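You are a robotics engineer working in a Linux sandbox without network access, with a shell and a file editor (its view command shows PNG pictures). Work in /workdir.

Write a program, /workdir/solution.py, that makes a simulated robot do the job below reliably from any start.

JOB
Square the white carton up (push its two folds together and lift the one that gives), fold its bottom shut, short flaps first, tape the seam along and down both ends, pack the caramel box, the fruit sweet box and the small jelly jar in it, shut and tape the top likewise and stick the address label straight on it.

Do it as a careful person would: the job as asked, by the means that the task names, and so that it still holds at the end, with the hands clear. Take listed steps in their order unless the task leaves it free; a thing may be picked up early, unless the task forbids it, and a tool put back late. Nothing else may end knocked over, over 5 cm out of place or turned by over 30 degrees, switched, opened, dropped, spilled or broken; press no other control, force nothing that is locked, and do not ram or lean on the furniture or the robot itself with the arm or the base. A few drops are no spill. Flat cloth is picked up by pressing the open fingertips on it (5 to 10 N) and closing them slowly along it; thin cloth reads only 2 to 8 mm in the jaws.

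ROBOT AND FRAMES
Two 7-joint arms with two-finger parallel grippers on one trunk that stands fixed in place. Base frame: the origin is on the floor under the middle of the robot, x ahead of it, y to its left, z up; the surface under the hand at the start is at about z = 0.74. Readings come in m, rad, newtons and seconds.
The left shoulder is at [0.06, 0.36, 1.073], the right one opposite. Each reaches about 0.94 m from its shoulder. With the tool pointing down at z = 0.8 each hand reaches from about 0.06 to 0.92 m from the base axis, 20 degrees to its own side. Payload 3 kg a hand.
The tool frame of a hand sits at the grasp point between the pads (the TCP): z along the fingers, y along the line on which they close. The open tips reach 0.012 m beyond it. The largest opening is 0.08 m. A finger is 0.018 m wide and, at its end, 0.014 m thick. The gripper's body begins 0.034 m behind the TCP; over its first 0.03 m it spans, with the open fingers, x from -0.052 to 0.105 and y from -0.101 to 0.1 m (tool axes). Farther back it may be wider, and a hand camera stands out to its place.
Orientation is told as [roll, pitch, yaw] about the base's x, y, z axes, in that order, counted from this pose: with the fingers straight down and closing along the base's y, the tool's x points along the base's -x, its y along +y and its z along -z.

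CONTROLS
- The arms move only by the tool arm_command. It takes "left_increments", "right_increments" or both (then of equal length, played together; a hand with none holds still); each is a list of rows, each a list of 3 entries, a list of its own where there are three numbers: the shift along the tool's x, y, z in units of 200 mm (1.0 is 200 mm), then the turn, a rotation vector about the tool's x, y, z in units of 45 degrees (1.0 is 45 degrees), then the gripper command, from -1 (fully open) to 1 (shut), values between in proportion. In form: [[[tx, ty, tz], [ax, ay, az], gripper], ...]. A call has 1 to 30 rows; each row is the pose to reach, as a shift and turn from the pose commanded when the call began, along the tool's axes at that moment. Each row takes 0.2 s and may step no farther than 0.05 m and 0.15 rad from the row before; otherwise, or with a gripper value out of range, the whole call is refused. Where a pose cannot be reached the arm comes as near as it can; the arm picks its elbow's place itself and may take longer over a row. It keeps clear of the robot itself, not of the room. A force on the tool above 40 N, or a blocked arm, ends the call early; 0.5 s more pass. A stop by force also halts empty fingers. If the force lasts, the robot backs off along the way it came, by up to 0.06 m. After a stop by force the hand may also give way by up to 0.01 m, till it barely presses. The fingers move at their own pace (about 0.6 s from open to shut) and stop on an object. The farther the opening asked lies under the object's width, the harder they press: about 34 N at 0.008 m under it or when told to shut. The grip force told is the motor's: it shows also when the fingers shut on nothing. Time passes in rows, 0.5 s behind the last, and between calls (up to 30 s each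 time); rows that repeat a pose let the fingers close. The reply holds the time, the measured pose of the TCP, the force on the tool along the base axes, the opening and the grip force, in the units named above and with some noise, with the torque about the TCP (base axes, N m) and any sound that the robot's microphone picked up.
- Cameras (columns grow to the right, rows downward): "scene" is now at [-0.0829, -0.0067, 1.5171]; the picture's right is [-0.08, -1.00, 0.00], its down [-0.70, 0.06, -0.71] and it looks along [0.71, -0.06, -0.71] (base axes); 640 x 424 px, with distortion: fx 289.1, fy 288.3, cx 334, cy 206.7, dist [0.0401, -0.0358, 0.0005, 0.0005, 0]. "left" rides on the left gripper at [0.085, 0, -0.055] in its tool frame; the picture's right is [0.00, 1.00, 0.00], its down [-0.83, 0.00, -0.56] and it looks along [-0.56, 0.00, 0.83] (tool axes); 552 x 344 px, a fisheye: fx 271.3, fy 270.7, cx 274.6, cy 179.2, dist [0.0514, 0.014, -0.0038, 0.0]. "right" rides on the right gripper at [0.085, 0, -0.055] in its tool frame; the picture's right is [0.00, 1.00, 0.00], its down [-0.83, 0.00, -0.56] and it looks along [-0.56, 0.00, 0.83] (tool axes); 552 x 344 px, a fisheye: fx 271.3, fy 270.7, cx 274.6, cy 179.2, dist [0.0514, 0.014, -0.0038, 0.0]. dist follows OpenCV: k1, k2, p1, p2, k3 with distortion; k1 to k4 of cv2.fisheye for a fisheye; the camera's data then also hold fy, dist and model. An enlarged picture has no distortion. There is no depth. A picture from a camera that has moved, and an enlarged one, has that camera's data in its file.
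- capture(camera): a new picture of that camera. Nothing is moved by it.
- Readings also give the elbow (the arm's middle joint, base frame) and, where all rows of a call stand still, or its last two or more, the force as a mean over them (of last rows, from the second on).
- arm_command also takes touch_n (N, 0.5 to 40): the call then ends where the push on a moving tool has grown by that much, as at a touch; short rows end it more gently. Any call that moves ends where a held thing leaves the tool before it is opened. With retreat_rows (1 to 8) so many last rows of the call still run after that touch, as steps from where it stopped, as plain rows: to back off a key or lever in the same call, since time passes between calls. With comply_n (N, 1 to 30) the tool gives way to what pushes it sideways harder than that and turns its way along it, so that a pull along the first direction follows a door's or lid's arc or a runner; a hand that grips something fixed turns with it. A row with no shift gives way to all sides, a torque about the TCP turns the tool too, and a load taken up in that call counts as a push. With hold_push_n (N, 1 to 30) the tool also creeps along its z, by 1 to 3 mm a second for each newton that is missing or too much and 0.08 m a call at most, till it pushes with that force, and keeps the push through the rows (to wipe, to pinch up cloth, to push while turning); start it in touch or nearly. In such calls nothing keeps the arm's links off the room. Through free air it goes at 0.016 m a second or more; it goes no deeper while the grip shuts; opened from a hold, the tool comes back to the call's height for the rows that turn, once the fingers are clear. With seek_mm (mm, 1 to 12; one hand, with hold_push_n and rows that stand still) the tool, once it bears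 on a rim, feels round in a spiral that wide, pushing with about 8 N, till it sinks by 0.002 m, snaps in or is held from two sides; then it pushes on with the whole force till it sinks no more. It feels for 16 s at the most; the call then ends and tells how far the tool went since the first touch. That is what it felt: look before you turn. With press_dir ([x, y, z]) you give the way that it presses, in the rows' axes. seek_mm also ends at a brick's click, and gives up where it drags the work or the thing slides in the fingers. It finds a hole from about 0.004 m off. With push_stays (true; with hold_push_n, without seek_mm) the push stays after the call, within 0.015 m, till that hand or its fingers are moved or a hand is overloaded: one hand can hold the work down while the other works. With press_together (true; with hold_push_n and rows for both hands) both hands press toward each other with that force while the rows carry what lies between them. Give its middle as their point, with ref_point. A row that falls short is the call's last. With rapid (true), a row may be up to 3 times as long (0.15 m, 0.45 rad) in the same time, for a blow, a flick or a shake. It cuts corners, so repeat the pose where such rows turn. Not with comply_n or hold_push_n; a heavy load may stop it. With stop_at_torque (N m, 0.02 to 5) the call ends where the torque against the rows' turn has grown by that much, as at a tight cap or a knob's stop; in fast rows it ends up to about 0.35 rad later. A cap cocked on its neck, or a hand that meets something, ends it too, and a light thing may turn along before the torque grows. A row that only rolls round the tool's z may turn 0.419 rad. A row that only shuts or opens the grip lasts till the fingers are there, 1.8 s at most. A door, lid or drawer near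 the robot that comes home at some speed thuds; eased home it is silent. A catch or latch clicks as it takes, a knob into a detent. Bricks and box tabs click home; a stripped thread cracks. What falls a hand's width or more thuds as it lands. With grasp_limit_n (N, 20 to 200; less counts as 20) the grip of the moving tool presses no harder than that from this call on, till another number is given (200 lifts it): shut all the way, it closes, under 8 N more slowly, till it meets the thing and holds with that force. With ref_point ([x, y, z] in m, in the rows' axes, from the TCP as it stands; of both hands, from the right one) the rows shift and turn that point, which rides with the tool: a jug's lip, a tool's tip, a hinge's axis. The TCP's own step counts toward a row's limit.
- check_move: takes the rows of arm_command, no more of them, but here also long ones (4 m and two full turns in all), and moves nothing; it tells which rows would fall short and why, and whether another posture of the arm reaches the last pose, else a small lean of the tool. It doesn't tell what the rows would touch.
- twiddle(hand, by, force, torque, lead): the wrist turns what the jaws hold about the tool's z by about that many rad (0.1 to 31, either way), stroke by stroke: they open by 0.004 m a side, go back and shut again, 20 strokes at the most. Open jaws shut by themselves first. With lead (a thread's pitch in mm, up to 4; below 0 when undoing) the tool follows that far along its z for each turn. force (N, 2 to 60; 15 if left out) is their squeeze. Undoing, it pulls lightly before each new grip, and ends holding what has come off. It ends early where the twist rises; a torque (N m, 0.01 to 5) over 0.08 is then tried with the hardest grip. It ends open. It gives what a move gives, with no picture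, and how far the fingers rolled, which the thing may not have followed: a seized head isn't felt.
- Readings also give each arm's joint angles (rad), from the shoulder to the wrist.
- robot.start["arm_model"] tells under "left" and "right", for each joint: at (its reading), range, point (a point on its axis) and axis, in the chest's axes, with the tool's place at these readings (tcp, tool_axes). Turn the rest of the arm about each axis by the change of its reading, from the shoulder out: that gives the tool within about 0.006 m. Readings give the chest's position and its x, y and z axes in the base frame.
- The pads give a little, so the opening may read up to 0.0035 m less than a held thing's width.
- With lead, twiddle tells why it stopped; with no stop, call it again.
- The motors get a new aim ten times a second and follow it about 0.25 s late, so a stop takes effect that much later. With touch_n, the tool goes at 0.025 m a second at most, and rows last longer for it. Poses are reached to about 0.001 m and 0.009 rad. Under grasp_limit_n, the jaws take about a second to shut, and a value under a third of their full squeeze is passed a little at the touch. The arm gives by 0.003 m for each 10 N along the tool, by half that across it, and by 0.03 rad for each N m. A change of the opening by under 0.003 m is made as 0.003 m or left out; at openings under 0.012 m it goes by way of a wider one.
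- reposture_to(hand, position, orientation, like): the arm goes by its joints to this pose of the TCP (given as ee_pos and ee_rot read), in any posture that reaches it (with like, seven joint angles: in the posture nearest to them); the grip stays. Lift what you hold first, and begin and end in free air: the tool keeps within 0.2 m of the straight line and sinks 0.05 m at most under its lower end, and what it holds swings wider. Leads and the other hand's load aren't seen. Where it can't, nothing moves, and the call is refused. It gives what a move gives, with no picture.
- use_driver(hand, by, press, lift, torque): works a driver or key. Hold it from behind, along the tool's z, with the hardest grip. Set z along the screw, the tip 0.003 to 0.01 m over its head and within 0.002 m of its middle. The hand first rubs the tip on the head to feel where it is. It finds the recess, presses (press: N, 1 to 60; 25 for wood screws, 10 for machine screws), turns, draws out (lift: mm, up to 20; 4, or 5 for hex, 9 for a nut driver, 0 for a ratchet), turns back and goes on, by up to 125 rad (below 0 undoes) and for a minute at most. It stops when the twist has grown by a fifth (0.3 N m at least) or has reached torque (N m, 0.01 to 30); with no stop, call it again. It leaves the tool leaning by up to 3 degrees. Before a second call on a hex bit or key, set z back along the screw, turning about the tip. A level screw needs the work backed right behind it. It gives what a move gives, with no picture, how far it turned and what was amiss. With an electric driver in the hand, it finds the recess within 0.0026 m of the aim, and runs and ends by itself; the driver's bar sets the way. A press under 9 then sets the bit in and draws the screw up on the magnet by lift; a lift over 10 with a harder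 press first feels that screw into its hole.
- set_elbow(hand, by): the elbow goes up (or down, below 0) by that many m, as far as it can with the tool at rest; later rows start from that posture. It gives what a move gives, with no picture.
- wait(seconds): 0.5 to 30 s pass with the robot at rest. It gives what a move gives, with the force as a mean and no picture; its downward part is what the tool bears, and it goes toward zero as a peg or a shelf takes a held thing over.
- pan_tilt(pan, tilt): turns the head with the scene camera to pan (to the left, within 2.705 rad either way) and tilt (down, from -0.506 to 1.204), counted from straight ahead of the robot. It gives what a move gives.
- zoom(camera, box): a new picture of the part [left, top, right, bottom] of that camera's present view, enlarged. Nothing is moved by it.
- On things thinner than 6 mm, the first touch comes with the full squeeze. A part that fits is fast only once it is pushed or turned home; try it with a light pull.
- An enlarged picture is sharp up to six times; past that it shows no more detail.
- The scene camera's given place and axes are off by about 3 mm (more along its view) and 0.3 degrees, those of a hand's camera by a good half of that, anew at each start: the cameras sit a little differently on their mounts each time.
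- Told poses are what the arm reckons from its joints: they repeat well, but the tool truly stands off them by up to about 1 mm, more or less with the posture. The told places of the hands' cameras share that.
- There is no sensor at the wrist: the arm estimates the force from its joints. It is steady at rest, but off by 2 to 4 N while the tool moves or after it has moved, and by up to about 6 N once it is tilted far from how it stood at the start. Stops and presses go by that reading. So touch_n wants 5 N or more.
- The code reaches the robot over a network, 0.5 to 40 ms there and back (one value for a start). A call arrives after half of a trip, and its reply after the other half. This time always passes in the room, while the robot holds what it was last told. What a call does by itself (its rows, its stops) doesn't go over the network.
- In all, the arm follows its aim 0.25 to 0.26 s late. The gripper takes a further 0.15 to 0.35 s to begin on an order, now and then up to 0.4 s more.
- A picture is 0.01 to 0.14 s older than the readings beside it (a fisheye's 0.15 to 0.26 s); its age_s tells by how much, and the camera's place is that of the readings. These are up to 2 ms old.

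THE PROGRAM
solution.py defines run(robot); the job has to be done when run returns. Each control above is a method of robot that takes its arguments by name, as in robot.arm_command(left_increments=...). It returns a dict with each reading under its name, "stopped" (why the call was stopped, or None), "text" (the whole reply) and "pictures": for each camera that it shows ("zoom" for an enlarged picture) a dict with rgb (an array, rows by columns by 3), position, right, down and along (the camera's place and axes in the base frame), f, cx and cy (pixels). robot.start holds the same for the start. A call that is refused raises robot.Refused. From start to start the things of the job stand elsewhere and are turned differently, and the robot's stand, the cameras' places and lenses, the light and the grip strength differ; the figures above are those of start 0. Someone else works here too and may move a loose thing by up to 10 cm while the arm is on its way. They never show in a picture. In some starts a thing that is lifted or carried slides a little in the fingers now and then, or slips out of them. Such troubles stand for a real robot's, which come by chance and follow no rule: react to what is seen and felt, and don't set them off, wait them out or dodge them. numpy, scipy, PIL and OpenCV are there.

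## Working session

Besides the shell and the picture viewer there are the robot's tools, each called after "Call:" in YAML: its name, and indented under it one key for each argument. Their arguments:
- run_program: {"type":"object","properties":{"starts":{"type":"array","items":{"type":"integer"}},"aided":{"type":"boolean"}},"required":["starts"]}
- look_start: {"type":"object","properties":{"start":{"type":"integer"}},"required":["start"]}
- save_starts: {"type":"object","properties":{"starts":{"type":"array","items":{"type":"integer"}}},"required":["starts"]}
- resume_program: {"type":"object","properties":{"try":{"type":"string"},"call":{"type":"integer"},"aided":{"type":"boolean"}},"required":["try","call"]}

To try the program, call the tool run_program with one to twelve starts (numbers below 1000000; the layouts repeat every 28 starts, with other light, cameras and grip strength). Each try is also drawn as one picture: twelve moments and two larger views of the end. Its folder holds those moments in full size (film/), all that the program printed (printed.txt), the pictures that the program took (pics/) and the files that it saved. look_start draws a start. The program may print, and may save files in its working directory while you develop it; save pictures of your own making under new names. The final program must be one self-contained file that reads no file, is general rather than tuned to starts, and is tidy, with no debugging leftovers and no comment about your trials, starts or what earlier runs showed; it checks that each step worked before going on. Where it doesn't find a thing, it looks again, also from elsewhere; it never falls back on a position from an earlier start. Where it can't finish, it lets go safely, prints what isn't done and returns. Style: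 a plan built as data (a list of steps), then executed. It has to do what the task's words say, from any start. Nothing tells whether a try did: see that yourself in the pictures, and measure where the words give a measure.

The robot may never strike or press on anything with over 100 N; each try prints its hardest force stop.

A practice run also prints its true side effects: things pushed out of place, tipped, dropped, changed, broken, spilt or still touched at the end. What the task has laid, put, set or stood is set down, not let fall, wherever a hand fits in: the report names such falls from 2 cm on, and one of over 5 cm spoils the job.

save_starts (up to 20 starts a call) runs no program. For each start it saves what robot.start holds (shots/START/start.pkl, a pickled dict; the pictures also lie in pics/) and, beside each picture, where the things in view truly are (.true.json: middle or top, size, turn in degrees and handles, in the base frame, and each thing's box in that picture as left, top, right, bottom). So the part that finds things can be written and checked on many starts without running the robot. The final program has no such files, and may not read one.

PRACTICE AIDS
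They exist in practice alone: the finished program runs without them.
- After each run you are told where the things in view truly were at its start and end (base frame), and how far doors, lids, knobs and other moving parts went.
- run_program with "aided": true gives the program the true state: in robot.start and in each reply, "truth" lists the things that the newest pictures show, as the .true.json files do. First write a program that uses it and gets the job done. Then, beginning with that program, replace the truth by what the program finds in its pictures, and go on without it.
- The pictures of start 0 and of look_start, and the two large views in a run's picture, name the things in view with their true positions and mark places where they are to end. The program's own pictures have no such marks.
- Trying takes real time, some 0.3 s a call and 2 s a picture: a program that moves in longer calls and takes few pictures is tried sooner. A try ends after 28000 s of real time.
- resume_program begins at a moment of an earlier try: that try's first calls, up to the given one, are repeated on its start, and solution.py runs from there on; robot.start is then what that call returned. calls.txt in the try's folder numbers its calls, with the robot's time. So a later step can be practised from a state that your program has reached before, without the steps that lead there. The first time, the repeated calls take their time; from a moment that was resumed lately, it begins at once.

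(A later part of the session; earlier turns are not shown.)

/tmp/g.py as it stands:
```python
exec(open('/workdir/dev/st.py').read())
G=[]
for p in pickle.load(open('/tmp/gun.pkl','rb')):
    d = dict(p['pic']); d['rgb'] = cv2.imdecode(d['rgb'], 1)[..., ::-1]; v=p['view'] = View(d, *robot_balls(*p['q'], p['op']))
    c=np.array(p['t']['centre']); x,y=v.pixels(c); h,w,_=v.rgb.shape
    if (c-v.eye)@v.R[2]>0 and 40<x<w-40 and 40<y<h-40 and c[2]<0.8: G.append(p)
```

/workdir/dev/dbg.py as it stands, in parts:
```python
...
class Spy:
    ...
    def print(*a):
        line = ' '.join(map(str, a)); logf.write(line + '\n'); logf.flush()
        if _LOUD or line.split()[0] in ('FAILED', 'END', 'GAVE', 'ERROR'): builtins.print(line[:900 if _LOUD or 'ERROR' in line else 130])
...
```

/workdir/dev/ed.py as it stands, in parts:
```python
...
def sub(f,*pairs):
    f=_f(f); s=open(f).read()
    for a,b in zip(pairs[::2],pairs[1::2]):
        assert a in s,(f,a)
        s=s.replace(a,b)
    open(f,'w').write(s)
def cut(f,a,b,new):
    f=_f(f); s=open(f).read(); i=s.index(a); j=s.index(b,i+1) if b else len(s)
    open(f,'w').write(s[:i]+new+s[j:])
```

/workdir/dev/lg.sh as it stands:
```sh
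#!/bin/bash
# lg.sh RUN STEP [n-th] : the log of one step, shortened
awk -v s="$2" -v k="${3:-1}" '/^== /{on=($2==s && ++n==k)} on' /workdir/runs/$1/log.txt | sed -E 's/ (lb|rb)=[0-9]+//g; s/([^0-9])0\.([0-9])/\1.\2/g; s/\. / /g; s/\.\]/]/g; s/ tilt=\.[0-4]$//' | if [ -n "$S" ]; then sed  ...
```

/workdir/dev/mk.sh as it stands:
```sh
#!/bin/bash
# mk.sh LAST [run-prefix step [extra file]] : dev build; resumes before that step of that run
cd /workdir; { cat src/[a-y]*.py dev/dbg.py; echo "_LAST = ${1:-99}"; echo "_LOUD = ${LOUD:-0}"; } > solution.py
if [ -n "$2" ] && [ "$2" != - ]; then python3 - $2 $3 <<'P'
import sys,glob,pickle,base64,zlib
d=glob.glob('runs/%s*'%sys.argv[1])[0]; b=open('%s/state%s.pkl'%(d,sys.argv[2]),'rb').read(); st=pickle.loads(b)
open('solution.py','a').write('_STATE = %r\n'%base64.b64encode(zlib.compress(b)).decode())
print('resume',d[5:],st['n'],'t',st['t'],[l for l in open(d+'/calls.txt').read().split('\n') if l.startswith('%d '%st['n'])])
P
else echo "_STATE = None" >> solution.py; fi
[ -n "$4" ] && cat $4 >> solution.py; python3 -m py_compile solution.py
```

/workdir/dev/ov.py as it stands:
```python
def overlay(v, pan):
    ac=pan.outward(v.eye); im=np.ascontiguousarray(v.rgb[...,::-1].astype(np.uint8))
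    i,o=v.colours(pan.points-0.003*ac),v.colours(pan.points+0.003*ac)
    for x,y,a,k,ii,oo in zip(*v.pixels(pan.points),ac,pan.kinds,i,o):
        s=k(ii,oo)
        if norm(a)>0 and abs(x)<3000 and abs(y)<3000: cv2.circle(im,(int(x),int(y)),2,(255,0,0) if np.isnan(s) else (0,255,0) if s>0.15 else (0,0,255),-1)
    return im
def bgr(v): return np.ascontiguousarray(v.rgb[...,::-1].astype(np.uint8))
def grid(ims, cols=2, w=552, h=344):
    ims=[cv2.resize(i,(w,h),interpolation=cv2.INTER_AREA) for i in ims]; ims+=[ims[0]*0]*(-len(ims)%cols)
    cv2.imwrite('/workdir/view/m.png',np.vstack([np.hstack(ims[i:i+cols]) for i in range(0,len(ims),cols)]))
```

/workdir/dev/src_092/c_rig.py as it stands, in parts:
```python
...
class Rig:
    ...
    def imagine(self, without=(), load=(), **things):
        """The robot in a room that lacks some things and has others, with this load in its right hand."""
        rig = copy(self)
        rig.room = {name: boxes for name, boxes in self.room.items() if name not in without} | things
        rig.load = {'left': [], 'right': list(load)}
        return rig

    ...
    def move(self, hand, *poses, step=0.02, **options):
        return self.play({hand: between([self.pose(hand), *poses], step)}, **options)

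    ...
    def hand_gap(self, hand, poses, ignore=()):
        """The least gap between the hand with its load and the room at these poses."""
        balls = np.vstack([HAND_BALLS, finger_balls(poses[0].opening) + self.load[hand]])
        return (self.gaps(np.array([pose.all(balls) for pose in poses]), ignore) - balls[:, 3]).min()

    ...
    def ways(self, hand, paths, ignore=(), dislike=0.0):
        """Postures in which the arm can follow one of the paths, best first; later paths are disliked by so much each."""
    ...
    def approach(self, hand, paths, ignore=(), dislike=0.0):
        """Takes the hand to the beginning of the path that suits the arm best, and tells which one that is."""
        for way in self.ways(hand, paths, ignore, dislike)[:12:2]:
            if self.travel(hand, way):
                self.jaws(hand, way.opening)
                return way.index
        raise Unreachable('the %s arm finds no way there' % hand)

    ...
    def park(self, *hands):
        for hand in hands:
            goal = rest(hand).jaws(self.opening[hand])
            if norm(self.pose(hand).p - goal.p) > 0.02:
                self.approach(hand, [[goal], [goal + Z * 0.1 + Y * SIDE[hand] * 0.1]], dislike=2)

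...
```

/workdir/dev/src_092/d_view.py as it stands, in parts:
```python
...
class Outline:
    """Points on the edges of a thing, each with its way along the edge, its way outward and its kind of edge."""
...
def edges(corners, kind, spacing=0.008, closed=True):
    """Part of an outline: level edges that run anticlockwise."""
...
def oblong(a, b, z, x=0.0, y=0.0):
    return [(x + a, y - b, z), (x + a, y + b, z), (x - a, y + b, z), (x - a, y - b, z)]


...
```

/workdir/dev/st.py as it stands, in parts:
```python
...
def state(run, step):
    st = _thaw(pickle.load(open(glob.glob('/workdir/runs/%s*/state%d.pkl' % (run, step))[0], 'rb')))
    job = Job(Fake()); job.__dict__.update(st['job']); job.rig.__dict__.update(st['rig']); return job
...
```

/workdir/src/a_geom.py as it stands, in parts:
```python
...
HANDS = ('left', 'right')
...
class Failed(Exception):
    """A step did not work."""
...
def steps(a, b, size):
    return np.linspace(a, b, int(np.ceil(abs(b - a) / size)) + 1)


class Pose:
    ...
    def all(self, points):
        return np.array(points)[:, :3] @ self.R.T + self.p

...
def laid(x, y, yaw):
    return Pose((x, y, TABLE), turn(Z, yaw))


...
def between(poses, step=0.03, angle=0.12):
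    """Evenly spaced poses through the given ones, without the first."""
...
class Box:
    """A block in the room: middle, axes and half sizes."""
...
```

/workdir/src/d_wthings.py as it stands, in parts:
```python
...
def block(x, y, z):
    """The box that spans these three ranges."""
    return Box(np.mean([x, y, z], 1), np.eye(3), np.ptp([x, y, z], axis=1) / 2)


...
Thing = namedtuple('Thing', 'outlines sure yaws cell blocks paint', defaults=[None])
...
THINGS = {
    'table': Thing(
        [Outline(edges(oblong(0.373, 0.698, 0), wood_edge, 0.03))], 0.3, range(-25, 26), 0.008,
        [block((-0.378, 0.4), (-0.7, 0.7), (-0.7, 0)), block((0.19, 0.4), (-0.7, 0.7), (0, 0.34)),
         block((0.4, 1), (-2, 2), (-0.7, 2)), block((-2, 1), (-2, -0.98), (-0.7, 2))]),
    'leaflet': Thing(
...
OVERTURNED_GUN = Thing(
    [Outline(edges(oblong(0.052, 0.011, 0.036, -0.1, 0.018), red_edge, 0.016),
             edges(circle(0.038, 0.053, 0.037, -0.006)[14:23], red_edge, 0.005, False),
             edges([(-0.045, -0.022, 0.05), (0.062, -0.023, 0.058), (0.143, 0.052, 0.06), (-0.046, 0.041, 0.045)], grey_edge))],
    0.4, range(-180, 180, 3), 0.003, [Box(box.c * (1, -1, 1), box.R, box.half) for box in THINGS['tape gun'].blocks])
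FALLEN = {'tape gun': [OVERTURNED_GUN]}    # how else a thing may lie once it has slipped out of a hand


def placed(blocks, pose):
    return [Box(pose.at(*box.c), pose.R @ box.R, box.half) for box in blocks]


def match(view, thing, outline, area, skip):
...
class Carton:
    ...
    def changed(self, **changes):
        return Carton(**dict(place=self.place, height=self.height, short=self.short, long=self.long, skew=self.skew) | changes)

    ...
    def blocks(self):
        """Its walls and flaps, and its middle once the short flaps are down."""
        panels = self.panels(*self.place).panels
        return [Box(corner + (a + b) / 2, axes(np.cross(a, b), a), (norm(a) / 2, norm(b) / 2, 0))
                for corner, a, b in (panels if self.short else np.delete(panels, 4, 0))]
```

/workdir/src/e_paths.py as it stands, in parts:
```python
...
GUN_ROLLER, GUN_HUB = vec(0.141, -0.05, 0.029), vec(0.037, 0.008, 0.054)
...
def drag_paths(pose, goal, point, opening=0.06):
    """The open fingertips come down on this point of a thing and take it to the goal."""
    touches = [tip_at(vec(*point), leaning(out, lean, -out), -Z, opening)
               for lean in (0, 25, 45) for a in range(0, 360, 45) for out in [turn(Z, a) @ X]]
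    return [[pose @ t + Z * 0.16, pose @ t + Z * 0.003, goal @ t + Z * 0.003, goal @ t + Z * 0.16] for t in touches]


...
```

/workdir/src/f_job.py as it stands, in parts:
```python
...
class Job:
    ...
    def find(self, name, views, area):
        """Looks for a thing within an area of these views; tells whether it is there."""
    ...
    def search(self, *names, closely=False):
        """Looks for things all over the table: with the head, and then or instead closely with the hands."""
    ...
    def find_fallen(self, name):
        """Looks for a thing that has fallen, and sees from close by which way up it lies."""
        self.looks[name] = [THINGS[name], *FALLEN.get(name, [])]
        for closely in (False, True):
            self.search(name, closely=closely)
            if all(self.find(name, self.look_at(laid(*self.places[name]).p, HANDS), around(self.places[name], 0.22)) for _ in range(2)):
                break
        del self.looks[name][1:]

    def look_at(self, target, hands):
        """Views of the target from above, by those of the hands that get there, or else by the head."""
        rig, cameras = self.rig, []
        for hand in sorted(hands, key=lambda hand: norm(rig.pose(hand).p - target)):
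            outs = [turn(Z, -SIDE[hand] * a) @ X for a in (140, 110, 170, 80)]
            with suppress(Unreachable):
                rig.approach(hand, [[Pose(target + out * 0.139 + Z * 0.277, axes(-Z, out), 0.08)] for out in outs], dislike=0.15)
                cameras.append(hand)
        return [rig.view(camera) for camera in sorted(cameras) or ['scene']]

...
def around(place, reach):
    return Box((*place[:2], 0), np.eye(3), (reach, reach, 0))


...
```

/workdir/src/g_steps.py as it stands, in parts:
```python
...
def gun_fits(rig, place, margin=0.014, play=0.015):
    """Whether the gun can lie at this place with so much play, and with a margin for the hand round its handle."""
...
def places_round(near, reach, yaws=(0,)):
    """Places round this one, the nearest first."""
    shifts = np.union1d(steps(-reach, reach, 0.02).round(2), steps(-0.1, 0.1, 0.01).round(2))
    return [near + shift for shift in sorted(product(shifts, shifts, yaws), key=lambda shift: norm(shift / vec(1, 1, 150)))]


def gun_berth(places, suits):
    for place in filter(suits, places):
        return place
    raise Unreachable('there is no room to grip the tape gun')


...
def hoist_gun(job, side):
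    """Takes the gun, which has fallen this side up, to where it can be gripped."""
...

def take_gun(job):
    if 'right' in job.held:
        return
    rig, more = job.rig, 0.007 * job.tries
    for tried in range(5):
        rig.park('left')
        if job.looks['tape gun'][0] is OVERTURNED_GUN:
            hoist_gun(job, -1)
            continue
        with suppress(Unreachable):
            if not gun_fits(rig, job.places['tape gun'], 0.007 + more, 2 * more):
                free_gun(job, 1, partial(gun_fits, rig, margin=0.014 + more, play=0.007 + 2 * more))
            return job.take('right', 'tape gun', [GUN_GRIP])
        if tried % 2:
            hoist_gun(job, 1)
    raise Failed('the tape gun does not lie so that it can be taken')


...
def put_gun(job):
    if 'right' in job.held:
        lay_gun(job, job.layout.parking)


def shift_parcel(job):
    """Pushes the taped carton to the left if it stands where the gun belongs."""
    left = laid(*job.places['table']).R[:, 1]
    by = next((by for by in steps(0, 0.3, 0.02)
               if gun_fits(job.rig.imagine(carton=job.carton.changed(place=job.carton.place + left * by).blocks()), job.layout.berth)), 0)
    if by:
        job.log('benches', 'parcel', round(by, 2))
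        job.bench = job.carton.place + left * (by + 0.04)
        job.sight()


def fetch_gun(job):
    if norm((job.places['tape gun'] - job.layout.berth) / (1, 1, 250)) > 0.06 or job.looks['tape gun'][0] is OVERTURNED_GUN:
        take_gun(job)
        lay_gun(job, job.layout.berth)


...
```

```bash
cd /workdir && export OMP_NUM_THREADS=1 && cat dev/st.py dev/mkgun.py dev/ed.py && cat > /tmp/a.py <<'E'
exec(open('/tmp/g.py').read())
seen=set()
for p in G:
    t=p['t']
    if 50<(t.get('tilt') or 0)<130:
        print({k:v for k,v in p.items() if k in ('run','n','cam','tag')}, np.round(t['centre'],3), t['yaw'], t['tilt'])
E
python3 /tmp/a.py | cut -c1-200 | head -40
```

```text
exec(open('/workdir/dev/fake.py').read())
exec(open('/workdir/dev/dbg.py').read())
Job.log = lambda *a: None
def state(run, step):
    st = _thaw(pickle.load(open(glob.glob('/workdir/runs/%s*/state%d.pkl' % (run, step))[0], 'rb')))
    job = Job(Fake()); job.__dict__.update(st['job']); job.rig.__dict__.update(st['rig']); return job
def pics(run):
    out = pickle.load(open(glob.glob('/workdir/runs/%s*/pics.pkl' % run)[0], 'rb'))
    for p in out:
        d = dict(p['pic']); d['rgb'] = cv2.imdecode(d['rgb'], 1)[..., ::-1]; p['view'] = View(d, *robot_balls(*p['q'], p['op']))
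    return out
L = pickle.load(open('/workdir/dev/layouts.pkl', 'rb'))
def mkjob(s):
    job = Job(Fake())
    for n, p in L[s].items(): job.note({'gun': 'tape gun'}.get(n, n), p)
    job.gun_home = job.places['tape gun']; return job
exec(open('/workdir/dev/ov.py').read())
def by_layout(step):
    d = {}
    for f in sorted(glob.glob('/workdir/runs/*/state%d.pkl' % step)):
        r = f.split('/')[-2]
        if r >= '078': d[int(r.split('start')[1]) % 28] = r
    return dict(sorted(d.items()))
exec(open('/workdir/dev/st.py').read())
out=[]
for r in ('093_start98','092_start84','092_start92','089_start77','089_start79','084_start34','087_start40'):
    try: P=pickle.load(open(glob.glob('runs/%s*/pics.pkl'%r)[0],'rb'))
    except Exception as e: print(r,e); continue
    log=open(glob.glob('runs/%s*/log.txt'%r)[0]).read(); import re
    drops=[int(n) for n in re.findall(r'STOP #(\d+) .*right hand\): the held',log)] or [P[0]['n']-1]
    for i,p in enumerate(P):
        if any(d<p['n']<d+(45 if '84' in r else 16) for d in drops):
            p['run']=r; p['t']=P[min(i+3,len(P)-1)]['T']['red tape gun'] if p['cam']=='scene' else p['T']['red tape gun']; out.append(p)
pickle.dump(out,open('/tmp/gun.pkl','wb'))
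def _f(f): return '/workdir/' + (f if '/' in f else 'src/%s.py' % f)
def sub(f,*pairs):
    f=_f(f); s=open(f).read()
    for a,b in zip(pairs[::2],pairs[1::2]):
        assert a in s,(f,a)
        s=s.replace(a,b)
    open(f,'w').write(s)
def cut(f,a,b,new):
    f=_f(f); s=open(f).read(); i=s.index(a); j=s.index(b,i+1) if b else len(s)
    open(f,'w').write(s[:i]+new+s[j:])
{'cam': 'scene', 'n': 575, 'tag': 'tape the top', 'run': '093_start98'} [ 0.96  -0.564  0.789] 119.0 90
{'cam': 'scene', 'n': 577, 'tag': 'tape the top', 'run': '093_start98'} [ 0.96  -0.564  0.789] 119.0 90
{'cam': 'right', 'n': 581, 'tag': 'tape the top', 'run': '093_start98'} [ 0.96  -0.564  0.789] 119.0 90
{'cam': 'right', 'n': 583, 'tag': 'tape the top', 'run': '093_start98'} [ 0.96  -0.564  0.789] 119.0 90
{'cam': 'scene', 'n': 473, 'tag': 'slide the tape gun back', 'run': '092_start84'} [ 0.684 -0.377  0.786] 9.0 90
{'cam': 'scene', 'n': 475, 'tag': 'slide the tape gun back', 'run': '092_start84'} [ 0.684 -0.377  0.786] 9.0 90
{'cam': 'right', 'n': 478, 'tag': 'slide the tape gun back', 'run': '092_start84'} [ 0.684 -0.377  0.786] 9.0 90
{'cam': 'scene', 'n': 482, 'tag': 'slide the tape gun back', 'run': '092_start84'} [ 0.684 -0.377  0.786] 9.0 90
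{'cam': 'left', 'n': 487, 'tag': 'slide the tape gun back', 'run': '092_start84'} [ 0.684 -0.377  0.786] 9.0 90
{'cam': 'right', 'n': 491, 'tag': 'slide the tape gun back', 'run': '092_start84'} [ 0.684 -0.377  0.786] 9.0 90
{'cam': 'right', 'n': 493, 'tag': 'slide the tape gun back', 'run': '092_start84'} [ 0.684 -0.377  0.786] 9.0 90
```

```bash
cd /workdir && cat src/d_view.py; cat /tmp/dry1.txt
```

```text
# ---------------------------------------------------------------- pictures

class View:
    """A picture with its camera and the balls that cover the robot's own parts."""

    def __init__(self, picture, middles, radii):
        self.data = picture
        self.eye = np.array(picture['position'])
        self.R = np.array([picture['right'], picture['down'], picture['along']])
        self.rgb = np.asarray(picture['rgb'], np.float32)
        outside = norm(middles - self.eye) > radii + 0.01
        self.middles, self.radii = middles[outside] - self.eye, radii[outside]

    def pixels(self, points):
        local = (points - self.eye) @ self.R.T
        x, y = np.moveaxis(local[..., :2] / np.maximum(local[..., 2:], 1e-3), -1, 0)
        r2 = x * x + y * y + 1e-12
        k = self.data.get('dist')
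        if self.data.get('model') == 'fisheye':
            t = np.arctan(np.sqrt(r2))
            x, y = np.array([x, y]) * t * np.polyval([*k[::-1], 1], t * t) / np.sqrt(r2)
        elif k is not None:
            scale = np.polyval([k[4], k[1], k[0], 1], np.minimum(r2, 2.2))
            x, y = (x * scale + 2 * k[2] * x * y + k[3] * (r2 + 2 * x * x),
                    y * scale + 2 * k[3] * x * y + k[2] * (r2 + 2 * y * y))
        return self.data['cx'] + self.data['f'] * x, self.data['cy'] + self.data.get('fy', self.data['f']) * y

    def hidden(self, points):
        rays = (points - self.eye).astype(np.float32)
        far = norm(rays)
        hit = np.zeros(far.shape, bool)
        for middle, radius in zip(self.middles.astype(np.float32), self.radii):
            depth = rays @ middle / far
            hit |= (depth > np.sqrt(middle @ middle - radius ** 2)) & (depth < far)
        return hit

    def colours(self, points):
        """The colour in which each point shows; not a number outside the picture or behind the robot."""
        x, y = self.pixels(points)
        rgb = np.stack([ndimage.map_coordinates(self.rgb[..., i], [y, x], order=1, cval=np.nan) for i in range(3)], -1)
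        rgb[self.hidden(points)] = np.nan
        return rgb


def plane(box, size):
    """A grid of points over the top of a box."""
    a, b = (np.arange(-h, h + size / 2, size) for h in box.half[:2])
    return box.at(0, 0, box.half[2]) + a[:, None, None] * box.R[:, 0] + b[:, None] * box.R[:, 1]


def ramp(value, low, high):
    return np.clip((value - low) / (high - low), 0, 1)


def tint(rgb, a, b):
    """How much stronger one channel is than another."""
    return np.log((rgb[..., a] + 6) / (rgb[..., b] + 6))


def green(rgb):
    return 1.0 * (tint(rgb, 1, 0) > 0.05)


def ochre(rgb):
    return (tint(rgb, 1, 2) - tint(rgb, 0, 1) > 0.2) * (tint(rgb, 0, 1) > 0.05) - green(rgb)


def yellower(inside, outside):
    return tint(outside, 1, 2) - tint(outside, 0, 1) - tint(inside, 1, 2) + tint(inside, 0, 1)


def greener(inside, outside):
    return tint(outside, 1, 0) - tint(inside, 1, 0)


# How well the colours inside and outside of an edge suit each kind of edge, from 0 to 1.

def any_edge(inside, outside):
    return ramp(norm(np.log((inside + 10) / (outside + 10))), 0.08, 0.45)


def white_edge(inside, outside):
    return ramp(np.log((inside[..., 2] + 10) / (outside[..., 2] + 10)), 0.05, 0.35) * ramp(tint(inside, 0, 2), 0.5, 0.3)


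def glare_edge(inside, outside):
    return ramp(np.log((inside.mean(-1) + 10) / (outside.mean(-1) + 10)), 0.03, 0.18) * ramp(inside.mean(-1), 190, 220)


def yellow_rim(inside, outside):
    return white_edge(inside, outside) * ramp(greener(inside, outside), 0.05, 0.01) * ramp(yellower(inside, outside), 0.03, 0.2)


def yellow_glare(inside, outside):
    return glare_edge(inside, outside) * ramp(greener(inside, outside), 0.05, 0.01)


def green_rim(inside, outside):
    return white_edge(inside, outside) * ramp(greener(inside, outside), -0.02, 0.08)


def green_glare(inside, outside):
    return glare_edge(inside, outside) * np.maximum(ramp(yellower(inside, outside), 0.25, 0.1), ramp(greener(inside, outside), 0, 0.08))


def dark_rim(inside, outside):
    return ramp(np.log((inside[..., 0] + 10) / (outside[..., 0] + 10)), 0.2, 0.7) * ramp(tint(outside, 0, 2), 0.25, 0.05)


def red_edge(inside, outside):
    return ramp(tint(inside, 0, 1) - tint(outside, 0, 1), 0.05, 0.3) * ramp(tint(inside, 0, 1), 0.55, 0.8)


def gold_edge(inside, outside):
    gold = ramp(tint(inside, 1, 2) - tint(inside, 0, 1), 0.0, 0.2) * ramp(tint(inside, 0, 1), 0.5, 0.38)
    return any_edge(inside, outside) * np.maximum(gold, ramp(inside[..., 0], 205, 230))


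def grey_edge(inside, outside):
    return any_edge(inside, outside) * ramp(tint(inside, 0, 2), 0.35, 0.2)


def wood_edge(inside, outside):
    return any_edge(inside, outside) * ramp(tint(inside, 0, 2), 0.1, 0.25)


class Outline:
    """Points on the edges of a thing, each with its way along the edge, its way outward and its kind of edge."""

    def __init__(self, *parts):
        self.points, self.along, self.out, self.kinds = (np.concatenate(column) for column in zip(*parts))

    def moved(self, pose):
        return Outline((self.points @ pose.R.T + pose.p, self.along @ pose.R.T, self.out @ pose.R.T, self.kinds))

    def outward(self, eye):
        """For each point, the way across the edge and out of the thing as it is seen from the eye."""
        across = unit(np.cross(self.along, self.points - eye))
        return across * np.sign((across * self.out).sum(1, keepdims=True))


class Panels:
    """The outline of white panels, each given by a corner and two sides."""

    def __init__(self, panels):
        self.panels = np.array(panels)
        corner, a, b = self.panels.transpose(1, 0, 2)
        starts, sides = np.vstack([corner, corner + b, corner, corner + a]), np.vstack([a, a, b, b])
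        self.points = (starts[:, None] + np.linspace(0.1, 0.9, 8)[:, None] * sides[:, None]).reshape(-1, 3)
        self.along = np.repeat(sides, 8, 0)
        self.kinds = [white_edge] * len(self.points)

    def covers(self, eye, points):
        corner, a, b = self.panels.transpose(1, 0, 2)
        depth, s, t = np.linalg.inv(np.stack([corner - eye, a, b], 2)).transpose(1, 0, 2) @ (points - eye).T
        return ((s > 0) & (s < depth) & (t > 0) & (t < depth)).any(0)[:, None]

    def outward(self, eye):
        """As for an outline, but nought where a panel lies on both sides of the edge."""
        across = unit(np.cross(self.along, self.points - eye))
        return across * (1.0 * self.covers(eye, self.points - 0.003 * across) - self.covers(eye, self.points + 0.003 * across))


def edges(corners, kind, spacing=0.008, closed=True):
    """Part of an outline: level edges that run anticlockwise."""
    corners = np.array(corners, float)
    points, along = [], []
    for a, b in zip(corners, np.roll(corners, -1, 0)[:None if closed else -1]):
        count = max(1, round(norm(b - a) / spacing))
        points += [a + (b - a) * (i + 0.5) / count for i in range(count)]
        along += [unit(b - a)] * count
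    return points, along, np.cross(along, Z), [kind] * len(points)


def oblong(a, b, z, x=0.0, y=0.0):
    return [(x + a, y - b, z), (x + a, y + b, z), (x - a, y + b, z), (x - a, y - b, z)]


def circle(radius, z, x=0.0, y=0.0):
    return [(x + radius * cos(a), y + radius * sin(a), z) for a in range(0, 360, 15)]


def spot(view, outline, area, yaws, cell=0.003, skip=()):
    """The best place (x, y, yaw) for an outline within an area, and how well it suits there."""
    margin = int(norm(outline.points[:, :2]).max() / cell) + 2
    level = TABLE + outline.points[:, 2].mean()
    grid = plane(Box((*area.c[:2], level), area.R, (*(area.half[:2] + margin * cell), 0)), cell)
    rgb = view.colours(grid)
    for box, level in product(skip, (0, 0.95)):
        height = box.c[2] + level * box.half[2]
        rgb[distance([box], view.eye + (grid - view.eye) * (height - view.eye[2]) / (grid[..., 2:] - view.eye[2])) < 0] = np.nan
    shifted = [cv2.warpAffine(rgb, np.float32([[1, 0, 1.2 * sin(a)], [0, 1, 1.2 * cos(a)]]), rgb.shape[1::-1])
               for a in range(0, 360, 30)]
    suits = {kind: [cv2.blur(cv2.dilate(np.nan_to_num(kind(shifted[k], shifted[k - 6])), np.ones((2, 2))), (2, 2), anchor=(0, 0))
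                    for k in range(12)] for kind in set(outline.kinds)}
    rows, columns = np.array(grid.shape[:2]) - 2 * margin
    best = (-1, None)
    for yaw in yaws:
        R = area.R.T @ turn(Z, yaw)
        total = np.zeros((rows, columns), np.float32)
        for point, out, kind in zip(outline.points @ R.T, outline.out @ R.T, outline.kinds):
            i, j = np.round(point[:2] / cell).astype(int) + margin
            total += suits[kind][round(heading(out) / 30)][i:i + rows, j:j + columns]
        i, j = np.unravel_index(total.argmax(), total.shape)
        if total[i, j] > best[0]:
            best = total[i, j], vec(*grid[i + margin, j + margin, :2], yaw)
    return best[1], best[0] / len(outline.points)


def hunt(view, model, guess):
    """The place (x, y, yaw) near the guess at which a model of panels suits best."""
    shifts = vec(*product(steps(-0.15, 0.15, 0.012), steps(-0.15, 0.15, 0.012), [0]))
    best = (-1, None)
    for yaw in guess[2] + steps(-48, 48, 6):
        panels = model(*guess[:2], yaw, *guess[3:])
        across = 0.008 * panels.outward(view.eye)
        rim = norm(across) > 0
        inside, outside = (view.colours(shifts[:, None] + (panels.points + side * across)[rim]) for side in (-1, 1))
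        scores = np.nan_to_num(white_edge(inside, outside), nan=0.3).mean(1)
        if scores.max() > best[0]:
            best = scores.max(), vec(*(guess[:2] + shifts[scores.argmax(), :2]), yaw)
    return best[1]


def fit(views, model, guess, doubt, reach=0.008):
    """The numbers that lay the model's outline on the edges in the views, and the share of it that is found."""
    values = guess = np.array(guess, float)
    for span in (reach, reach / 2, 0.003):
        outline, marks, seen = model(*values), [], 0
        for view in views:
            across = outline.outward(view.eye)
            pixel = np.median(norm(outline.points - view.eye)) / view.data['f']
            offsets = np.arange(-span - pixel, span + 1.01 * pixel, pixel / 4)
            rgb = view.colours(outline.points[:, None] + offsets[:, None] * across[:, None])
            inside, outside, offsets = rgb[:, :-8], rgb[:, 8:], offsets[4:-4]
            strength = norm(inside - outside)
            shown = np.isfinite(strength).all(1) & (norm(across) > 0)
            suits = np.array([kind(i, o) for kind, i, o in zip(outline.kinds, inside, outside)])
            strength = np.nan_to_num(strength * (ndimage.maximum_filter1d(np.nan_to_num(suits), 7) > 0.15))
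            pick = (strength * np.exp(-0.5 * (offsets / span) ** 2)).argmax(1)
            good = shown & (strength.max(1) > 8)
            marks.append((good, (outline.points + offsets[pick, None] * across)[good], across[good]))
            seen += shown.sum()

        def misses(values):
            points = model(*values).points
            return np.hstack([((points[good] - mark) * across).sum(1) / 0.0008 for good, mark, across in marks])

        values = least_squares(lambda v: np.hstack([misses(v), (v - guess) / doubt]), values, loss='cauchy', x_scale=doubt).x
    return values, (np.abs(misses(values)) < 2.5).sum() / max(seen, 0.4 * len(outline.points))
```

```bash
cd /workdir && cat /tmp/x1.py; cat /tmp/dry1.txt; grep -n "^==" runs/092_start84/log.txt | tail -8; grep -n -A6 "the held" runs/092_start84/log.txt | cut -c1-200 | head -20; ls runs/092_start84; sed -n 468,476p runs/092_start84/calls.txt | cut -c1-150
```

```text
def extra(job):
    rig=job.rig; job.held={}; rig.load={'left':[],'right':[]}; rig.opening={h:0.08 for h in HANDS}
    job.find_fallen('tape gun')
    take_gun(job)
    put_gun(job)
142:== 22 tape the top #407 t=896 real 1311
171:== 23 put the tape gun down again #442 t=991 real 1496
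176:== 24 check the top tape #453 t=1015 real 1526
179:== 25 slide the parcel aside #465 t=1033 real 1545
180:== 26 fetch the tape gun #465 t=1033 real 1545
181:== 27 slide the tape gun back #465 t=1033 real 1545
190:== 27 slide the tape gun back #497 t=1078 real 1591
206:== 27 slide the tape gun back #555 t=1160 real 1676
173:  STOP #450 stopped in row 8 (right hand): the held thing left the tool; the commanded pose is now the measured one
174-  !SLIP #451 red tape gun [16. 26. 59.] [20. 48. 46.] 11.0 90
175-  !SLIP #452 red tape gun [20. 48. 46.] [22. 63. 47.] 9.0 90
176-== 24 check the top tape #453 t=1015 real 1526
177-#461 sight [0.594 0.053] [ -58.8 2. 2. -0.4 6.1 -160.2] 0.73 ERR 0,-1/-0.1 lt=96 rt=96 th=88.2 c=[0.594 0.053 0.795] yaw=-58.7 tilt=0.0
178-#461 sight [0.594 0.053] [ -58.8 2. 2. -0.4 4.9 -159.1] 0.70 ERR 0,-1/-0.1 lt=96 rt=96 th=88.2 c=[0.594 0.053 0.795] yaw=-58.7 tilt=0.0
179-== 25 slide the parcel aside #465 t=1033 real 1545
calls.txt
film
film.png
log.txt
pics
pics.pkl
printed.txt
solution.py
state1.pkl
state10.pkl
state11.pkl
state12.pkl
state13.pkl
state14.pkl
state15.pkl
state16.pkl
state17.pkl
state18.pkl
state19.pkl
state2.pkl
state20.pkl
state21.pkl
state22.pkl
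state23.pkl
state24.pkl
state25.pkl
state26.pkl
state27.pkl
state3.pkl
state4.pkl
state5.pkl
state6.pkl
state7.pkl
state8.pkl
state9.pkl
468 1038.7 s reposture_to
469 1039.8 s arm_command
470 1039.9 s capture
471 1041.9 s reposture_to
472 1043.9 s reposture_to
473 1043.9 s capture
474 1044.0 s zoom
475 1044.0 s zoom
476 1047.7 s reposture_to
```

```bash
cd /workdir && export OMP_NUM_THREADS=1 && cp -r src dev/src_094 && python3 - <<'E'
exec(open('/workdir/dev/ed.py').read())
cut('d_wthings',"FALLEN = {","\n\n\ndef placed",'''GUN_ON_EDGE = Thing(
    [Outline(edges(oblong(0.052, 0.0165, 0.035), red_edge))], 0.6, range(0, 180, 3), 0.003, [block((-0.24, 0.24), (-0.04, 0.04), (0, 0.16))])
FALLEN = {'tape gun': [[THINGS['tape gun'], OVERTURNED_GUN], [GUN_ON_EDGE]]}    # how a thing may lie after a fall, the likelier ways first''')
sub('d_wthings',"    0.4, range(-180, 180, 3), 0.003, [Box(box.c","    0.55, range(-180, 180, 3), 0.003, [Box(box.c")
cut('f_job',"        self.looks[name] = [THINGS[name], *FALLEN","\n    def look_at",'''        for looks, closely in product(FALLEN.get(name, [[THINGS[name]]]), (False, True)):
            self.looks[name] = list(looks)
            with suppress(Failed):
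                self.search(name, closely=closely)
                if all(self.find(name, self.look_at(laid(*self.places[name]).p, HANDS), around(self.places[name], 0.22)) for _ in range(2)):
                    del self.looks[name][1:]
                    return
        self.looks[name] = [THINGS[name]]
        raise Failed('the %s is not to be seen' % name)
''')
sub('g_steps','''def take_gun(job):''','''def topple_gun(job):
    """Pushes the gun, which has fallen on its edge, on to its side; its reel may be at either end of the handle."""
    rig, handle = job.rig, laid(*job.places['tape gun'])
    for end in (0.12, -0.12):
        paths = [path for aside in (0.08, -0.08)
                 for path in drag_paths(handle + handle.R[:, 1] * aside, handle - handle.R[:, 1] * aside / 2, (end, 0, 0.085), 0)]
        with suppress(Unreachable):
            *push, away = paths[rig.approach('right', paths, ['tape gun'], 0.02)]
            rig.move('right', *push, step=0.005, touch_n=12)
            rig.move('right', away)
    job.find_fallen('tape gun')


def take_gun(job):''','''        if job.looks['tape gun'][0] is OVERTURNED_GUN:
            hoist_gun(job, -1)''','''        if job.looks['tape gun'][0] is GUN_ON_EDGE:
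            topple_gun(job)
            continue
        if job.looks['tape gun'][0] is OVERTURNED_GUN:
            hoist_gun(job, -1)''',"> 0.06 or job.looks['tape gun'][0] is OVERTURNED_GUN:","> 0.06 or job.looks['tape gun'][0] is not THINGS['tape gun']:",
"    for tried in range(5):\n        rig.park('left')\n        if job.looks","    for tried in range(6):\n        rig.park('left')\n        if job.looks")
cut('g_steps',"    left = laid(*job.places['table']).R[:, 1]\n    by = next","    if by:",'''    left, berth, home = laid(*job.places['table']).R[:, 1], job.layout.berth, job.layout.home

    def enough(by):
        rig = job.rig.imagine(carton=job.carton.changed(place=job.carton.place + left * (by - 0.01)).blocks())
        return gun_fits(rig, berth) and rig.ways('right', drag_paths(laid(*berth), laid(*home), GUN_HUB), ['arm', 'tape gun'], 1)

    by = next(filter(enough, steps(0, 0.3, 0.02)), 0)
''')
E
cat > /tmp/a.py <<'E'
exec(open('/workdir/dev/st.py').read())
for r in ['093_start%d'%i for i in (96,84,85,88,89,92,77,97,99,102)]:
    job=state(r,29); job.sight=lambda *a: None; b=job.bench.copy(); shift_parcel(job); print(r,(job.bench-b).round(3), (job.layout.berth-job.layout.home).round(2), job.layout.aside)
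E
python3 /tmp/a.py; dev/lg.sh 093_start96 31 | head -20; cat /tmp/dry1.txt
```

```text
093_start96 [0. 0. 0.] [-0.02  0.06  0.  ] True
093_start84 [0. 0. 0.] [-0.01  0.02  0.  ] False
093_start85 [-0.031  0.105 -2.773] [-0.03  0.06  0.  ] True
093_start88 [0. 0. 0.] [-0.01  0.    0.  ] True
093_start89 [-0.036  0.179 -0.421] [0.   0.03 0.  ] True
093_start92 [0. 0. 0.] [0.   0.07 0.  ] False
093_start77 [-0.019  0.164  0.759] [-0.02  0.06  0.  ] True
093_start97 [0. 0. 0.] [0.   0.07 0.  ] False
093_start99 [0. 0. 0.] [0.03 0.06 0.  ] False
093_start102 [0. 0. 0.] [0.   0.04 0.  ] False
== 31 slide the tape gun back #706 t=1518 real 2235
FAILED 31 #706 the right arm finds no way there ['slide_gun', 'slide', 'reach_for']
```

```bash
cd /workdir && export OMP_NUM_THREADS=1 && cat > /tmp/a.py <<'E'
exec(open('/workdir/dev/st.py').read())
for s in (29,31):
    job=state('093_start96',s); rig=job.rig; l=job.layout
    print(job.places['tape gun'], l.berth, l.home, job.carton.place, job.places['label'])
    for a in (job.places['tape gun'], l.berth):
        P=drag_paths(laid(*a), laid(*l.home), GUN_HUB)
        w=rig.ways('right', P, ['arm','tape gun'],0.02); print([(x.index,round(x.cost,1)) for x in w[:6]])
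        print([round(rig.hand_gap('right',between(p),['tape gun']),3) for p in P])
    left=laid(*job.places['table']).R[:, 1]
    for by in steps(0,0.3,0.02):
        r = job.rig.imagine(carton=job.carton.changed(place=job.carton.place + left * (by - 0.01)).blocks())
        print(round(by,2), gun_fits(r,l.berth), len(r.ways('right', drag_paths(laid(*l.berth), laid(*l.home), GUN_HUB), ['arm', 'tape gun'], 1)), end=' | ')
E
python3 /tmp/a.py; tail -22 runs/093_start96/log.txt | cut -c1-200
```

```text
[ 0.787  -0.3929 11.6377] [ 0.747  -0.0129 11.6377] [ 0.767  -0.0729 11.6377] [  0.6305   0.0846 -53.269 ] [ 0.6798 -0.2172 12.4187]
[(11, np.float64(2.8)), (11, np.float64(2.8)), (11, np.float64(2.8)), (11, np.float64(2.8)), (11, np.float64(2.8)), (11, np.float64(2.8))]
[np.float64(0.0), np.float64(-0.001), np.float64(-0.008), np.float64(0.005), np.float64(0.0), np.float64(-0.001), np.float64(-0.008), np.float64(0.001), np.float64(0.009), np.float64(-0.009), np.float64(-0.008), np.float64(0.003), np.float64(-0.009), np.float64(-0.0), np.float64(-0.008), np.float64(0.001), np.float64(0.022), np.float64(-0.013), np.float64(-0.008), np.float64(-0.009), np.float64(-0.013), np.float64(-0.009), np.float64(-0.008), np.float64(0.006)]
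[(22, np.float64(2.2)), (22, np.float64(2.2)), (22, np.float64(2.2)), (22, np.float64(2.2)), (22, np.float64(2.2)), (22, np.float64(2.2))]
[np.float64(-0.012), np.float64(-0.009), np.float64(-0.006), np.float64(-0.0), np.float64(-0.012), np.float64(-0.009), np.float64(-0.006), np.float64(-0.005), np.float64(-0.009), np.float64(-0.012), np.float64(-0.013), np.float64(-0.015), np.float64(-0.012), np.float64(-0.012), np.float64(-0.002), np.float64(0.013), np.float64(-0.011), np.float64(-0.014), np.float64(-0.015), np.float64(-0.014), np.float64(-0.014), np.float64(-0.013), np.float64(0.007), np.float64(0.017)]
0.0 False 0 | 0.02 False 49 | 0.04 False 49 | 0.06 False 47 | 0.08 False 47 | 0.1 False 47 | 0.12 False 47 | 0.14 False 47 | 0.16 False 47 | 0.18 False 47 | 0.2 False 47 | 0.22 False 47 | 0.24 False 47 | 0.26 False 47 | 0.28 False 47 | 0.3 False 47 | [ 0.887  -0.0429 11.6377] [ 0.747  -0.0129 11.6377] [ 0.767  -0.0729 11.6377] [  0.6305   0.0846 -53.269 ] [ 0.6798 -0.2172 12.4187]
[]
[np.float64(0.0), np.float64(-0.001), np.float64(0.034), np.float64(0.029), np.float64(0.0), np.float64(-0.001), np.float64(0.003), np.float64(0.001), np.float64(0.009), np.float64(-0.009), np.float64(0.018), np.float64(0.02), np.float64(-0.009), np.float64(0.004), np.float64(0.042), np.float64(0.028), np.float64(0.025), np.float64(-0.013), np.float64(-0.005), np.float64(-0.003), np.float64(-0.013), np.float64(0.007), np.float64(0.021), np.float64(0.028)]
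[(22, np.float64(2.2)), (22, np.float64(2.2)), (22, np.float64(2.2)), (22, np.float64(2.2)), (22, np.float64(2.2)), (22, np.float64(2.2))]
[np.float64(-0.012), np.float64(-0.009), np.float64(-0.006), np.float64(-0.0), np.float64(-0.012), np.float64(-0.009), np.float64(-0.006), np.float64(-0.005), np.float64(-0.009), np.float64(-0.012), np.float64(-0.013), np.float64(-0.015), np.float64(-0.012), np.float64(-0.012), np.float64(-0.002), np.float64(0.013), np.float64(-0.011), np.float64(-0.014), np.float64(-0.015), np.float64(-0.014), np.float64(-0.014), np.float64(-0.013), np.float64(0.007), np.float64(0.017)]
0.0 False 0 | 0.02 False 49 | 0.04 False 49 | 0.06 False 47 | 0.08 False 47 | 0.1 False 47 | 0.12 False 47 | 0.14 False 47 | 0.16 False 47 | 0.18 False 47 | 0.2 False 47 | 0.22 False 47 | 0.24 False 47 | 0.26 False 47 | 0.28 False 47 | 0.3 False 47 | == 26 stick the label on #651 t=1410 real 2089
#654 sight [0.63 0.084] [-53.7 1.2 0. 0.4 2.1 -1.5] 0.84 ERR -3,0/-0.5 lt=96 rt=95 th=88.4 c=[0.633 0.084 0.795] yaw=-53.2 tilt=0.0
#662 over 0 [-26. -8. 40.] yaw -25 tilt 47 F [ 0. -1. 1.] [ 4. -0. 3.] lt=96 rt=95 th=88.4 c=[0.633 0.084 0.795] yaw=-53.2 tilt=0.0
#663 laid F [ 2. -1. 1.] [ 4. -2. 3.] lt=96 rt=95 th=88.4 c=[0.632 0.085 0.795] yaw=-53.2 tilt=0.0
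== 27 press the label down #665 t=1438 real 2160
== 28 check the label #681 t=1471 real 2188
#688 sight [0.631 0.085] [-53.3 1.6 0.1 0.6 11. 5.8] 0.80 ERR -1,-0/-0.2 lt=96 rt=95 th=88.4 c=[0.632 0.085 0.795] yaw=-53.1 tilt=0.0
#688 label [(array([-1., 38., 0.]), np.float64(-0.7), 0)] 0.4432 0.931 F [ 1. -1. 1.] [ 2. -2. -2.] lt=96 rt=95 th=88.4 c=[0.632 0.085 0.795] yaw=-53.1 tilt=0.0
== 29 slide the parcel aside #688 t=1479 real 2195
== 30 fetch the tape gun #688 t=1479 real 2195
  find tape gun [ 0.788 -0.393 11.888] 0.88 0.93 ERR 0,1/-0.1
#699 grasp 0.0221 F [ 2. -2. -0.] [-0. 1. 2.] th=88.4 c=[0.632 0.085 0.795] yaw=-53.1 tilt=0.3
== 31 slide the tape gun back #706 t=1518 real 2235
FAILED 31 #706 the right arm finds no way there ['slide_gun', 'slide', 'reach_for']
== 31 slide the tape gun back #709 t=1524 real 2240
FAILED 31 #709 the right arm finds no way there ['slide_gun', 'slide', 'reach_for']
== 31 slide the tape gun back #709 t=1524 real 2240
FAILED 31 #709 the right arm finds no way there ['slide_gun', 'slide', 'reach_for']
== 31 slide the tape gun back #709 t=1524 real 2240
FAILED 31 #709 the right arm finds no way there ['slide_gun', 'slide', 'reach_for']
GAVE UP
END #709 real 2240
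```

```bash
cd /workdir && export OMP_NUM_THREADS=1 && python3 - <<'E'
exec(open('/workdir/dev/ed.py').read())
sub('g_steps','''    left, berth, home = laid(*job.places['table']).R[:, 1], job.layout.berth, job.layout.home
''','''    left, home = laid(*job.places['table']).R[:, 1], job.layout.home
    berth = gun_berth(places_round(home, 0.2), partial(gun_fits, job.rig.imagine(['carton'])))
    job.layout = job.layout._replace(berth=berth)
''')
E
cat > /tmp/a.py <<'E'
exec(open('/workdir/dev/st.py').read())
for r in ['093_start%d'%i for i in (96,84,85,88,89,92,77,97,99,102)]:
    job=state(r,29); job.sight=lambda *a: None; b=job.bench.copy(); shift_parcel(job); print(r,(job.bench-b).round(3), (job.layout.berth-job.layout.home).round(2), job.layout.aside)
E
python3 /tmp/a.py
cat > /tmp/x2.py <<'E'
def extra(job):
    rig=job.rig; job.held={}; rig.load={'left':[],'right':[]}
    job.find_fallen('tape gun')
    take_gun(job)
    put_gun(job)
E
LOUD=1 dev/mk.sh 0 092_start84 24 /tmp/x2.py
```

```text
093_start96 [-0.038  0.173 -0.269] [-0.02  0.07  0.  ] True
093_start84 [0. 0. 0.] [-0.01  0.02  0.  ] False
093_start85 [-0.031  0.105 -2.773] [-0.01  0.06  0.  ] True
093_start88 [0. 0. 0.] [-0.01  0.    0.  ] True
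093_start89 [-0.032  0.159 -0.421] [0.   0.02 0.  ] True
093_start92 [0. 0. 0.] [0.   0.07 0.  ] False
093_start77 [-0.019  0.164  0.759] [-0.02  0.06  0.  ] True
093_start97 [0. 0. 0.] [0.   0.07 0.  ] False
093_start99 [0. 0. 0.] [0.   0.06 0.  ] False
093_start102 [0. 0. 0.] [0.   0.04 0.  ] False
resume 092_start84 453 t 1014.9 ['453 1014.9 s arm_command']
```

Call:
resume_program:
  try: "092_start84"
  call: 453
  aided: true

```text
start 84: the program ran to its end; ended at 1738 s after 420 calls; force stops 0; side effects: none; picture: runs/095_start84/film.png
truly, at the start (base frame, m): white carton middle [0.647, 0.03, 0.742], turned -77.0 degrees; caramel box middle [0.574, 0.294, 0.757], turned -132.0 degrees; white carton inside top [0.601, 0.019, 0.828], turned -77.0 degrees; fruit sweet box middle [0.681, 0.316, 0.755], turned -108.0 degrees; small jelly jar middle [0.833, 0.338, 0.769], turned -159.0 degrees; address label middle [0.706, -0.485, 0.815], turned -97.0 degrees; white carton back bottom flap middle [0.59, -0.157, 0.752], turned to 0.0 degrees (shut 90.0, open 0.0); white carton right bottom flap middle [0.602, -0.191, 0.745], turned to -0.0 degrees (shut 90.0, open 0.0); white carton back wall middle [0.684, -0.136, 0.752], turned to 178.0 degrees (shut 90.0, open 0.0); red tape gun middle [0.697, -0.328, 0.769], turned 4.0 degrees; white carton back top flap middle [0.778, -0.115, 0.752], turned to 0.0 degrees (shut 90.0, open 0.0); white carton left wall middle [0.639, 0.064, 0.749], turned to 2.0 degrees (shut 90.0, open 0.0); white carton left bottom flap middle [0.549, 0.044, 0.749], turned to 0.0 degrees (shut 90.0, open 0.0); white carton front bottom flap middle [0.553, 0.009, 0.742], turned to 0.0 degrees (shut 90.0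, open 0.0); white carton left top flap middle [0.729, 0.084, 0.749], turned to 0.0 degrees (shut 90.0, open 0.0); label feeder middle [0.732, -0.488, 0.777], turned -97.0 degrees
truly, at the end (base frame, m): white carton middle [0.667, 0.101, 0.795], turned -59.0 degrees; address label middle [0.706, -0.486, 0.815], turned -97.0 degrees; white carton right top flap middle [0.634, -0.015, 0.84], turned to 95.6 degrees (shut 90.0, open 0.0); red tape gun middle [0.704, -0.375, 0.786], turned -2.0 degrees; white carton right wall middle [0.657, -0.051, 0.795], turned to 88.2 degrees (shut 90.0, open 0.0); white carton back top flap middle [0.558, 0.028, 0.848], turned to 90.4 degrees (shut 90.0, open 0.0); white carton back wall middle [0.521, 0.006, 0.795], turned to 91.8 degrees (shut 90.0, open 0.0); label feeder middle [0.732, -0.489, 0.777], turned -97.0 degrees; white carton front top flap middle [0.63, 0.078, 0.848], turned to 90.4 degrees (shut 90.0, open 0.0); white carton back bottom flap middle [0.558, 0.028, 0.742], turned to 90.0 degrees (shut 90.0, open 0.0); white carton left top flap middle [0.554, 0.121, 0.84], turned to 95.5 degrees (shut 90.0, open 0.0)
truly, parts that move: white carton back bottom flap turns from 90 (shut) to 0 (open) degrees: 0 at the start, -2.7 to 90.4 on the way, 90 at the end; white carton right bottom flap turns from 90 (shut) to 0 (open) degrees: -0 at the start, -0 to 154.8 on the way, 89.7 at the end; white carton back wall turns from 90 (shut) to 0 (open) degrees: 178 at the start, 45 to 178 on the way, 91.8 at the end; white carton back top flap turns from 90 (shut) to 0 (open) degrees: 0 at the start, 0 to 90.5 on the way, 90.4 at the end; white carton left wall turns from 90 (shut) to 0 (open) degrees: 2 at the start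, 2 to 135 on the way, 88.2 at the end; white carton left bottom flap turns from 90 (shut) to 0 (open) degrees: 0 at the start, 0 to 156.1 on the way, 89.7 at the end; white carton front bottom flap turns from 90 (shut) to 0 (open) degrees: 0 at the start, 0 to 90.5 on the way, 90 at the end; white carton left top flap turns from 90 (shut) to 0 (open) degrees: 0 at the start, 0 to 156.3 on the way, 95.5 at the end
12/4.4
  find tape gun [  0.631  -0.364 175.388] 0.83 0.82 ERR -67,16/-3.6
  find tape gun [ 0.594 -0.387 -0.913] 0.88 0.85 ERR -104,-7/0.1
  find tape gun [ 0.592 -0.39   0.293] 0.81 0.88 ERR -106,-10/1.3
  !MOVED #749 red tape gun [ 0.698 -0.395  0.786] [0.702, -0.369, 0.786] 0.0 90
  find tape gun [  0.665  -0.032 122.07 ] 0.54 0.54 ERR -37,337/-57.9
  find tape gun [  0.625  -0.204 119.922] 0.46 0.33 ERR -77,165/-60.1
  find tape gun [  0.699  -0.301 -11.813] 0.44 0.86 ERR -3,68/-11.8
  find tape gun [  0.52   -0.387 178.143] 0.43 0.52 ERR -182,-18/-1.9
  find tape gun [ 0.703 -0.389 -0.823] 0.56 0.47 ERR 1,-20/-0.8
  find tape gun [   0.654   -0.414 -167.126] 0.45 0.35 ERR -48,-45/12.9
  find tape gun [  0.625  -0.205 120.344] 0.46 0.35 ERR -77,164/-59.7
  find tape gun [  0.702  -0.302 -11.964] 0.45 0.86 ERR -0,67/-12.0
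  find tape gun [  0.52   -0.383 176.583] 0.41 0.66 ERR -182,-14/-3.4
  find tape gun [ 0.704 -0.389 -0.882] 0.56 0.47 ERR 2,-20/-0.9
  find tape gun [   0.653   -0.416 -168.826] 0.45 0.32 ERR -49,-47/11.2
  find tape gun [ 0.636 -0.356 -1.324] 0.86 0.82 ERR -66,13/-1.3
  find tape gun [ 0.595 -0.378 -0.132] 0.90 0.79 ERR -107,-9/-0.1
  find tape gun [ 0.595 -0.381  0.334] 0.82 0.79 ERR -107,-12/0.3
  !MOVED #814 red tape gun [ 0.702 -0.369  0.786] [0.702, -0.395, 0.786] -8.0 91
  !MOVED #815 red tape gun [ 0.702 -0.395  0.786] [0.704, -0.375, 0.786] -2.0 90
  find tape gun [  0.665  -0.032 122.176] 0.54 0.54 ERR -39,343/-55.8
  find tape gun [  0.618  -0.212 117.439] 0.45 0.33 ERR -86,163/-60.6
  find tape gun [  0.509  -0.298 165.417] 0.47 0.52 ERR -195,77/-12.6
  find tape gun [ 0.699 -0.348 -7.088] 0.57 0.65 ERR -5,27/-5.1
  find tape gun [ 0.702 -0.361 -1.202] 0.45 0.30 ERR -2,14/0.8
  find tape gun [  0.609  -0.217 111.198] 0.45 0.43 ERR -95,158/-66.8
  find tape gun [  0.705  -0.307 -14.543] 0.47 0.83 ERR 1,68/-12.5
  find tape gun [ 0.706 -0.356 -6.593] 0.61 0.38 ERR 2,19/-4.6
  find tape gun [  0.588  -0.356 171.009] 0.81 0.65 ERR -116,19/-7.0
  find tape gun [  0.598  -0.382 177.888] 0.88 0.85 ERR -106,-7/-0.1
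  find tape gun [ 0.593 -0.384 -0.326] 0.79 0.85 ERR -111,-9/1.7
ERROR  in run
    if 'extra' in globals(): extra(job)
                             ~~~~~^^^^^
  File "solution.py", line 2495, in extra
    take_gun(job)
    ~~~~~~~~^^^^^
  File "solution.py", line 1978, in take_gun
    raise Failed('the tape gun does not lie so that it can be taken')
<run_path>.Failed: the tape gun does not lie so that it can be taken
```

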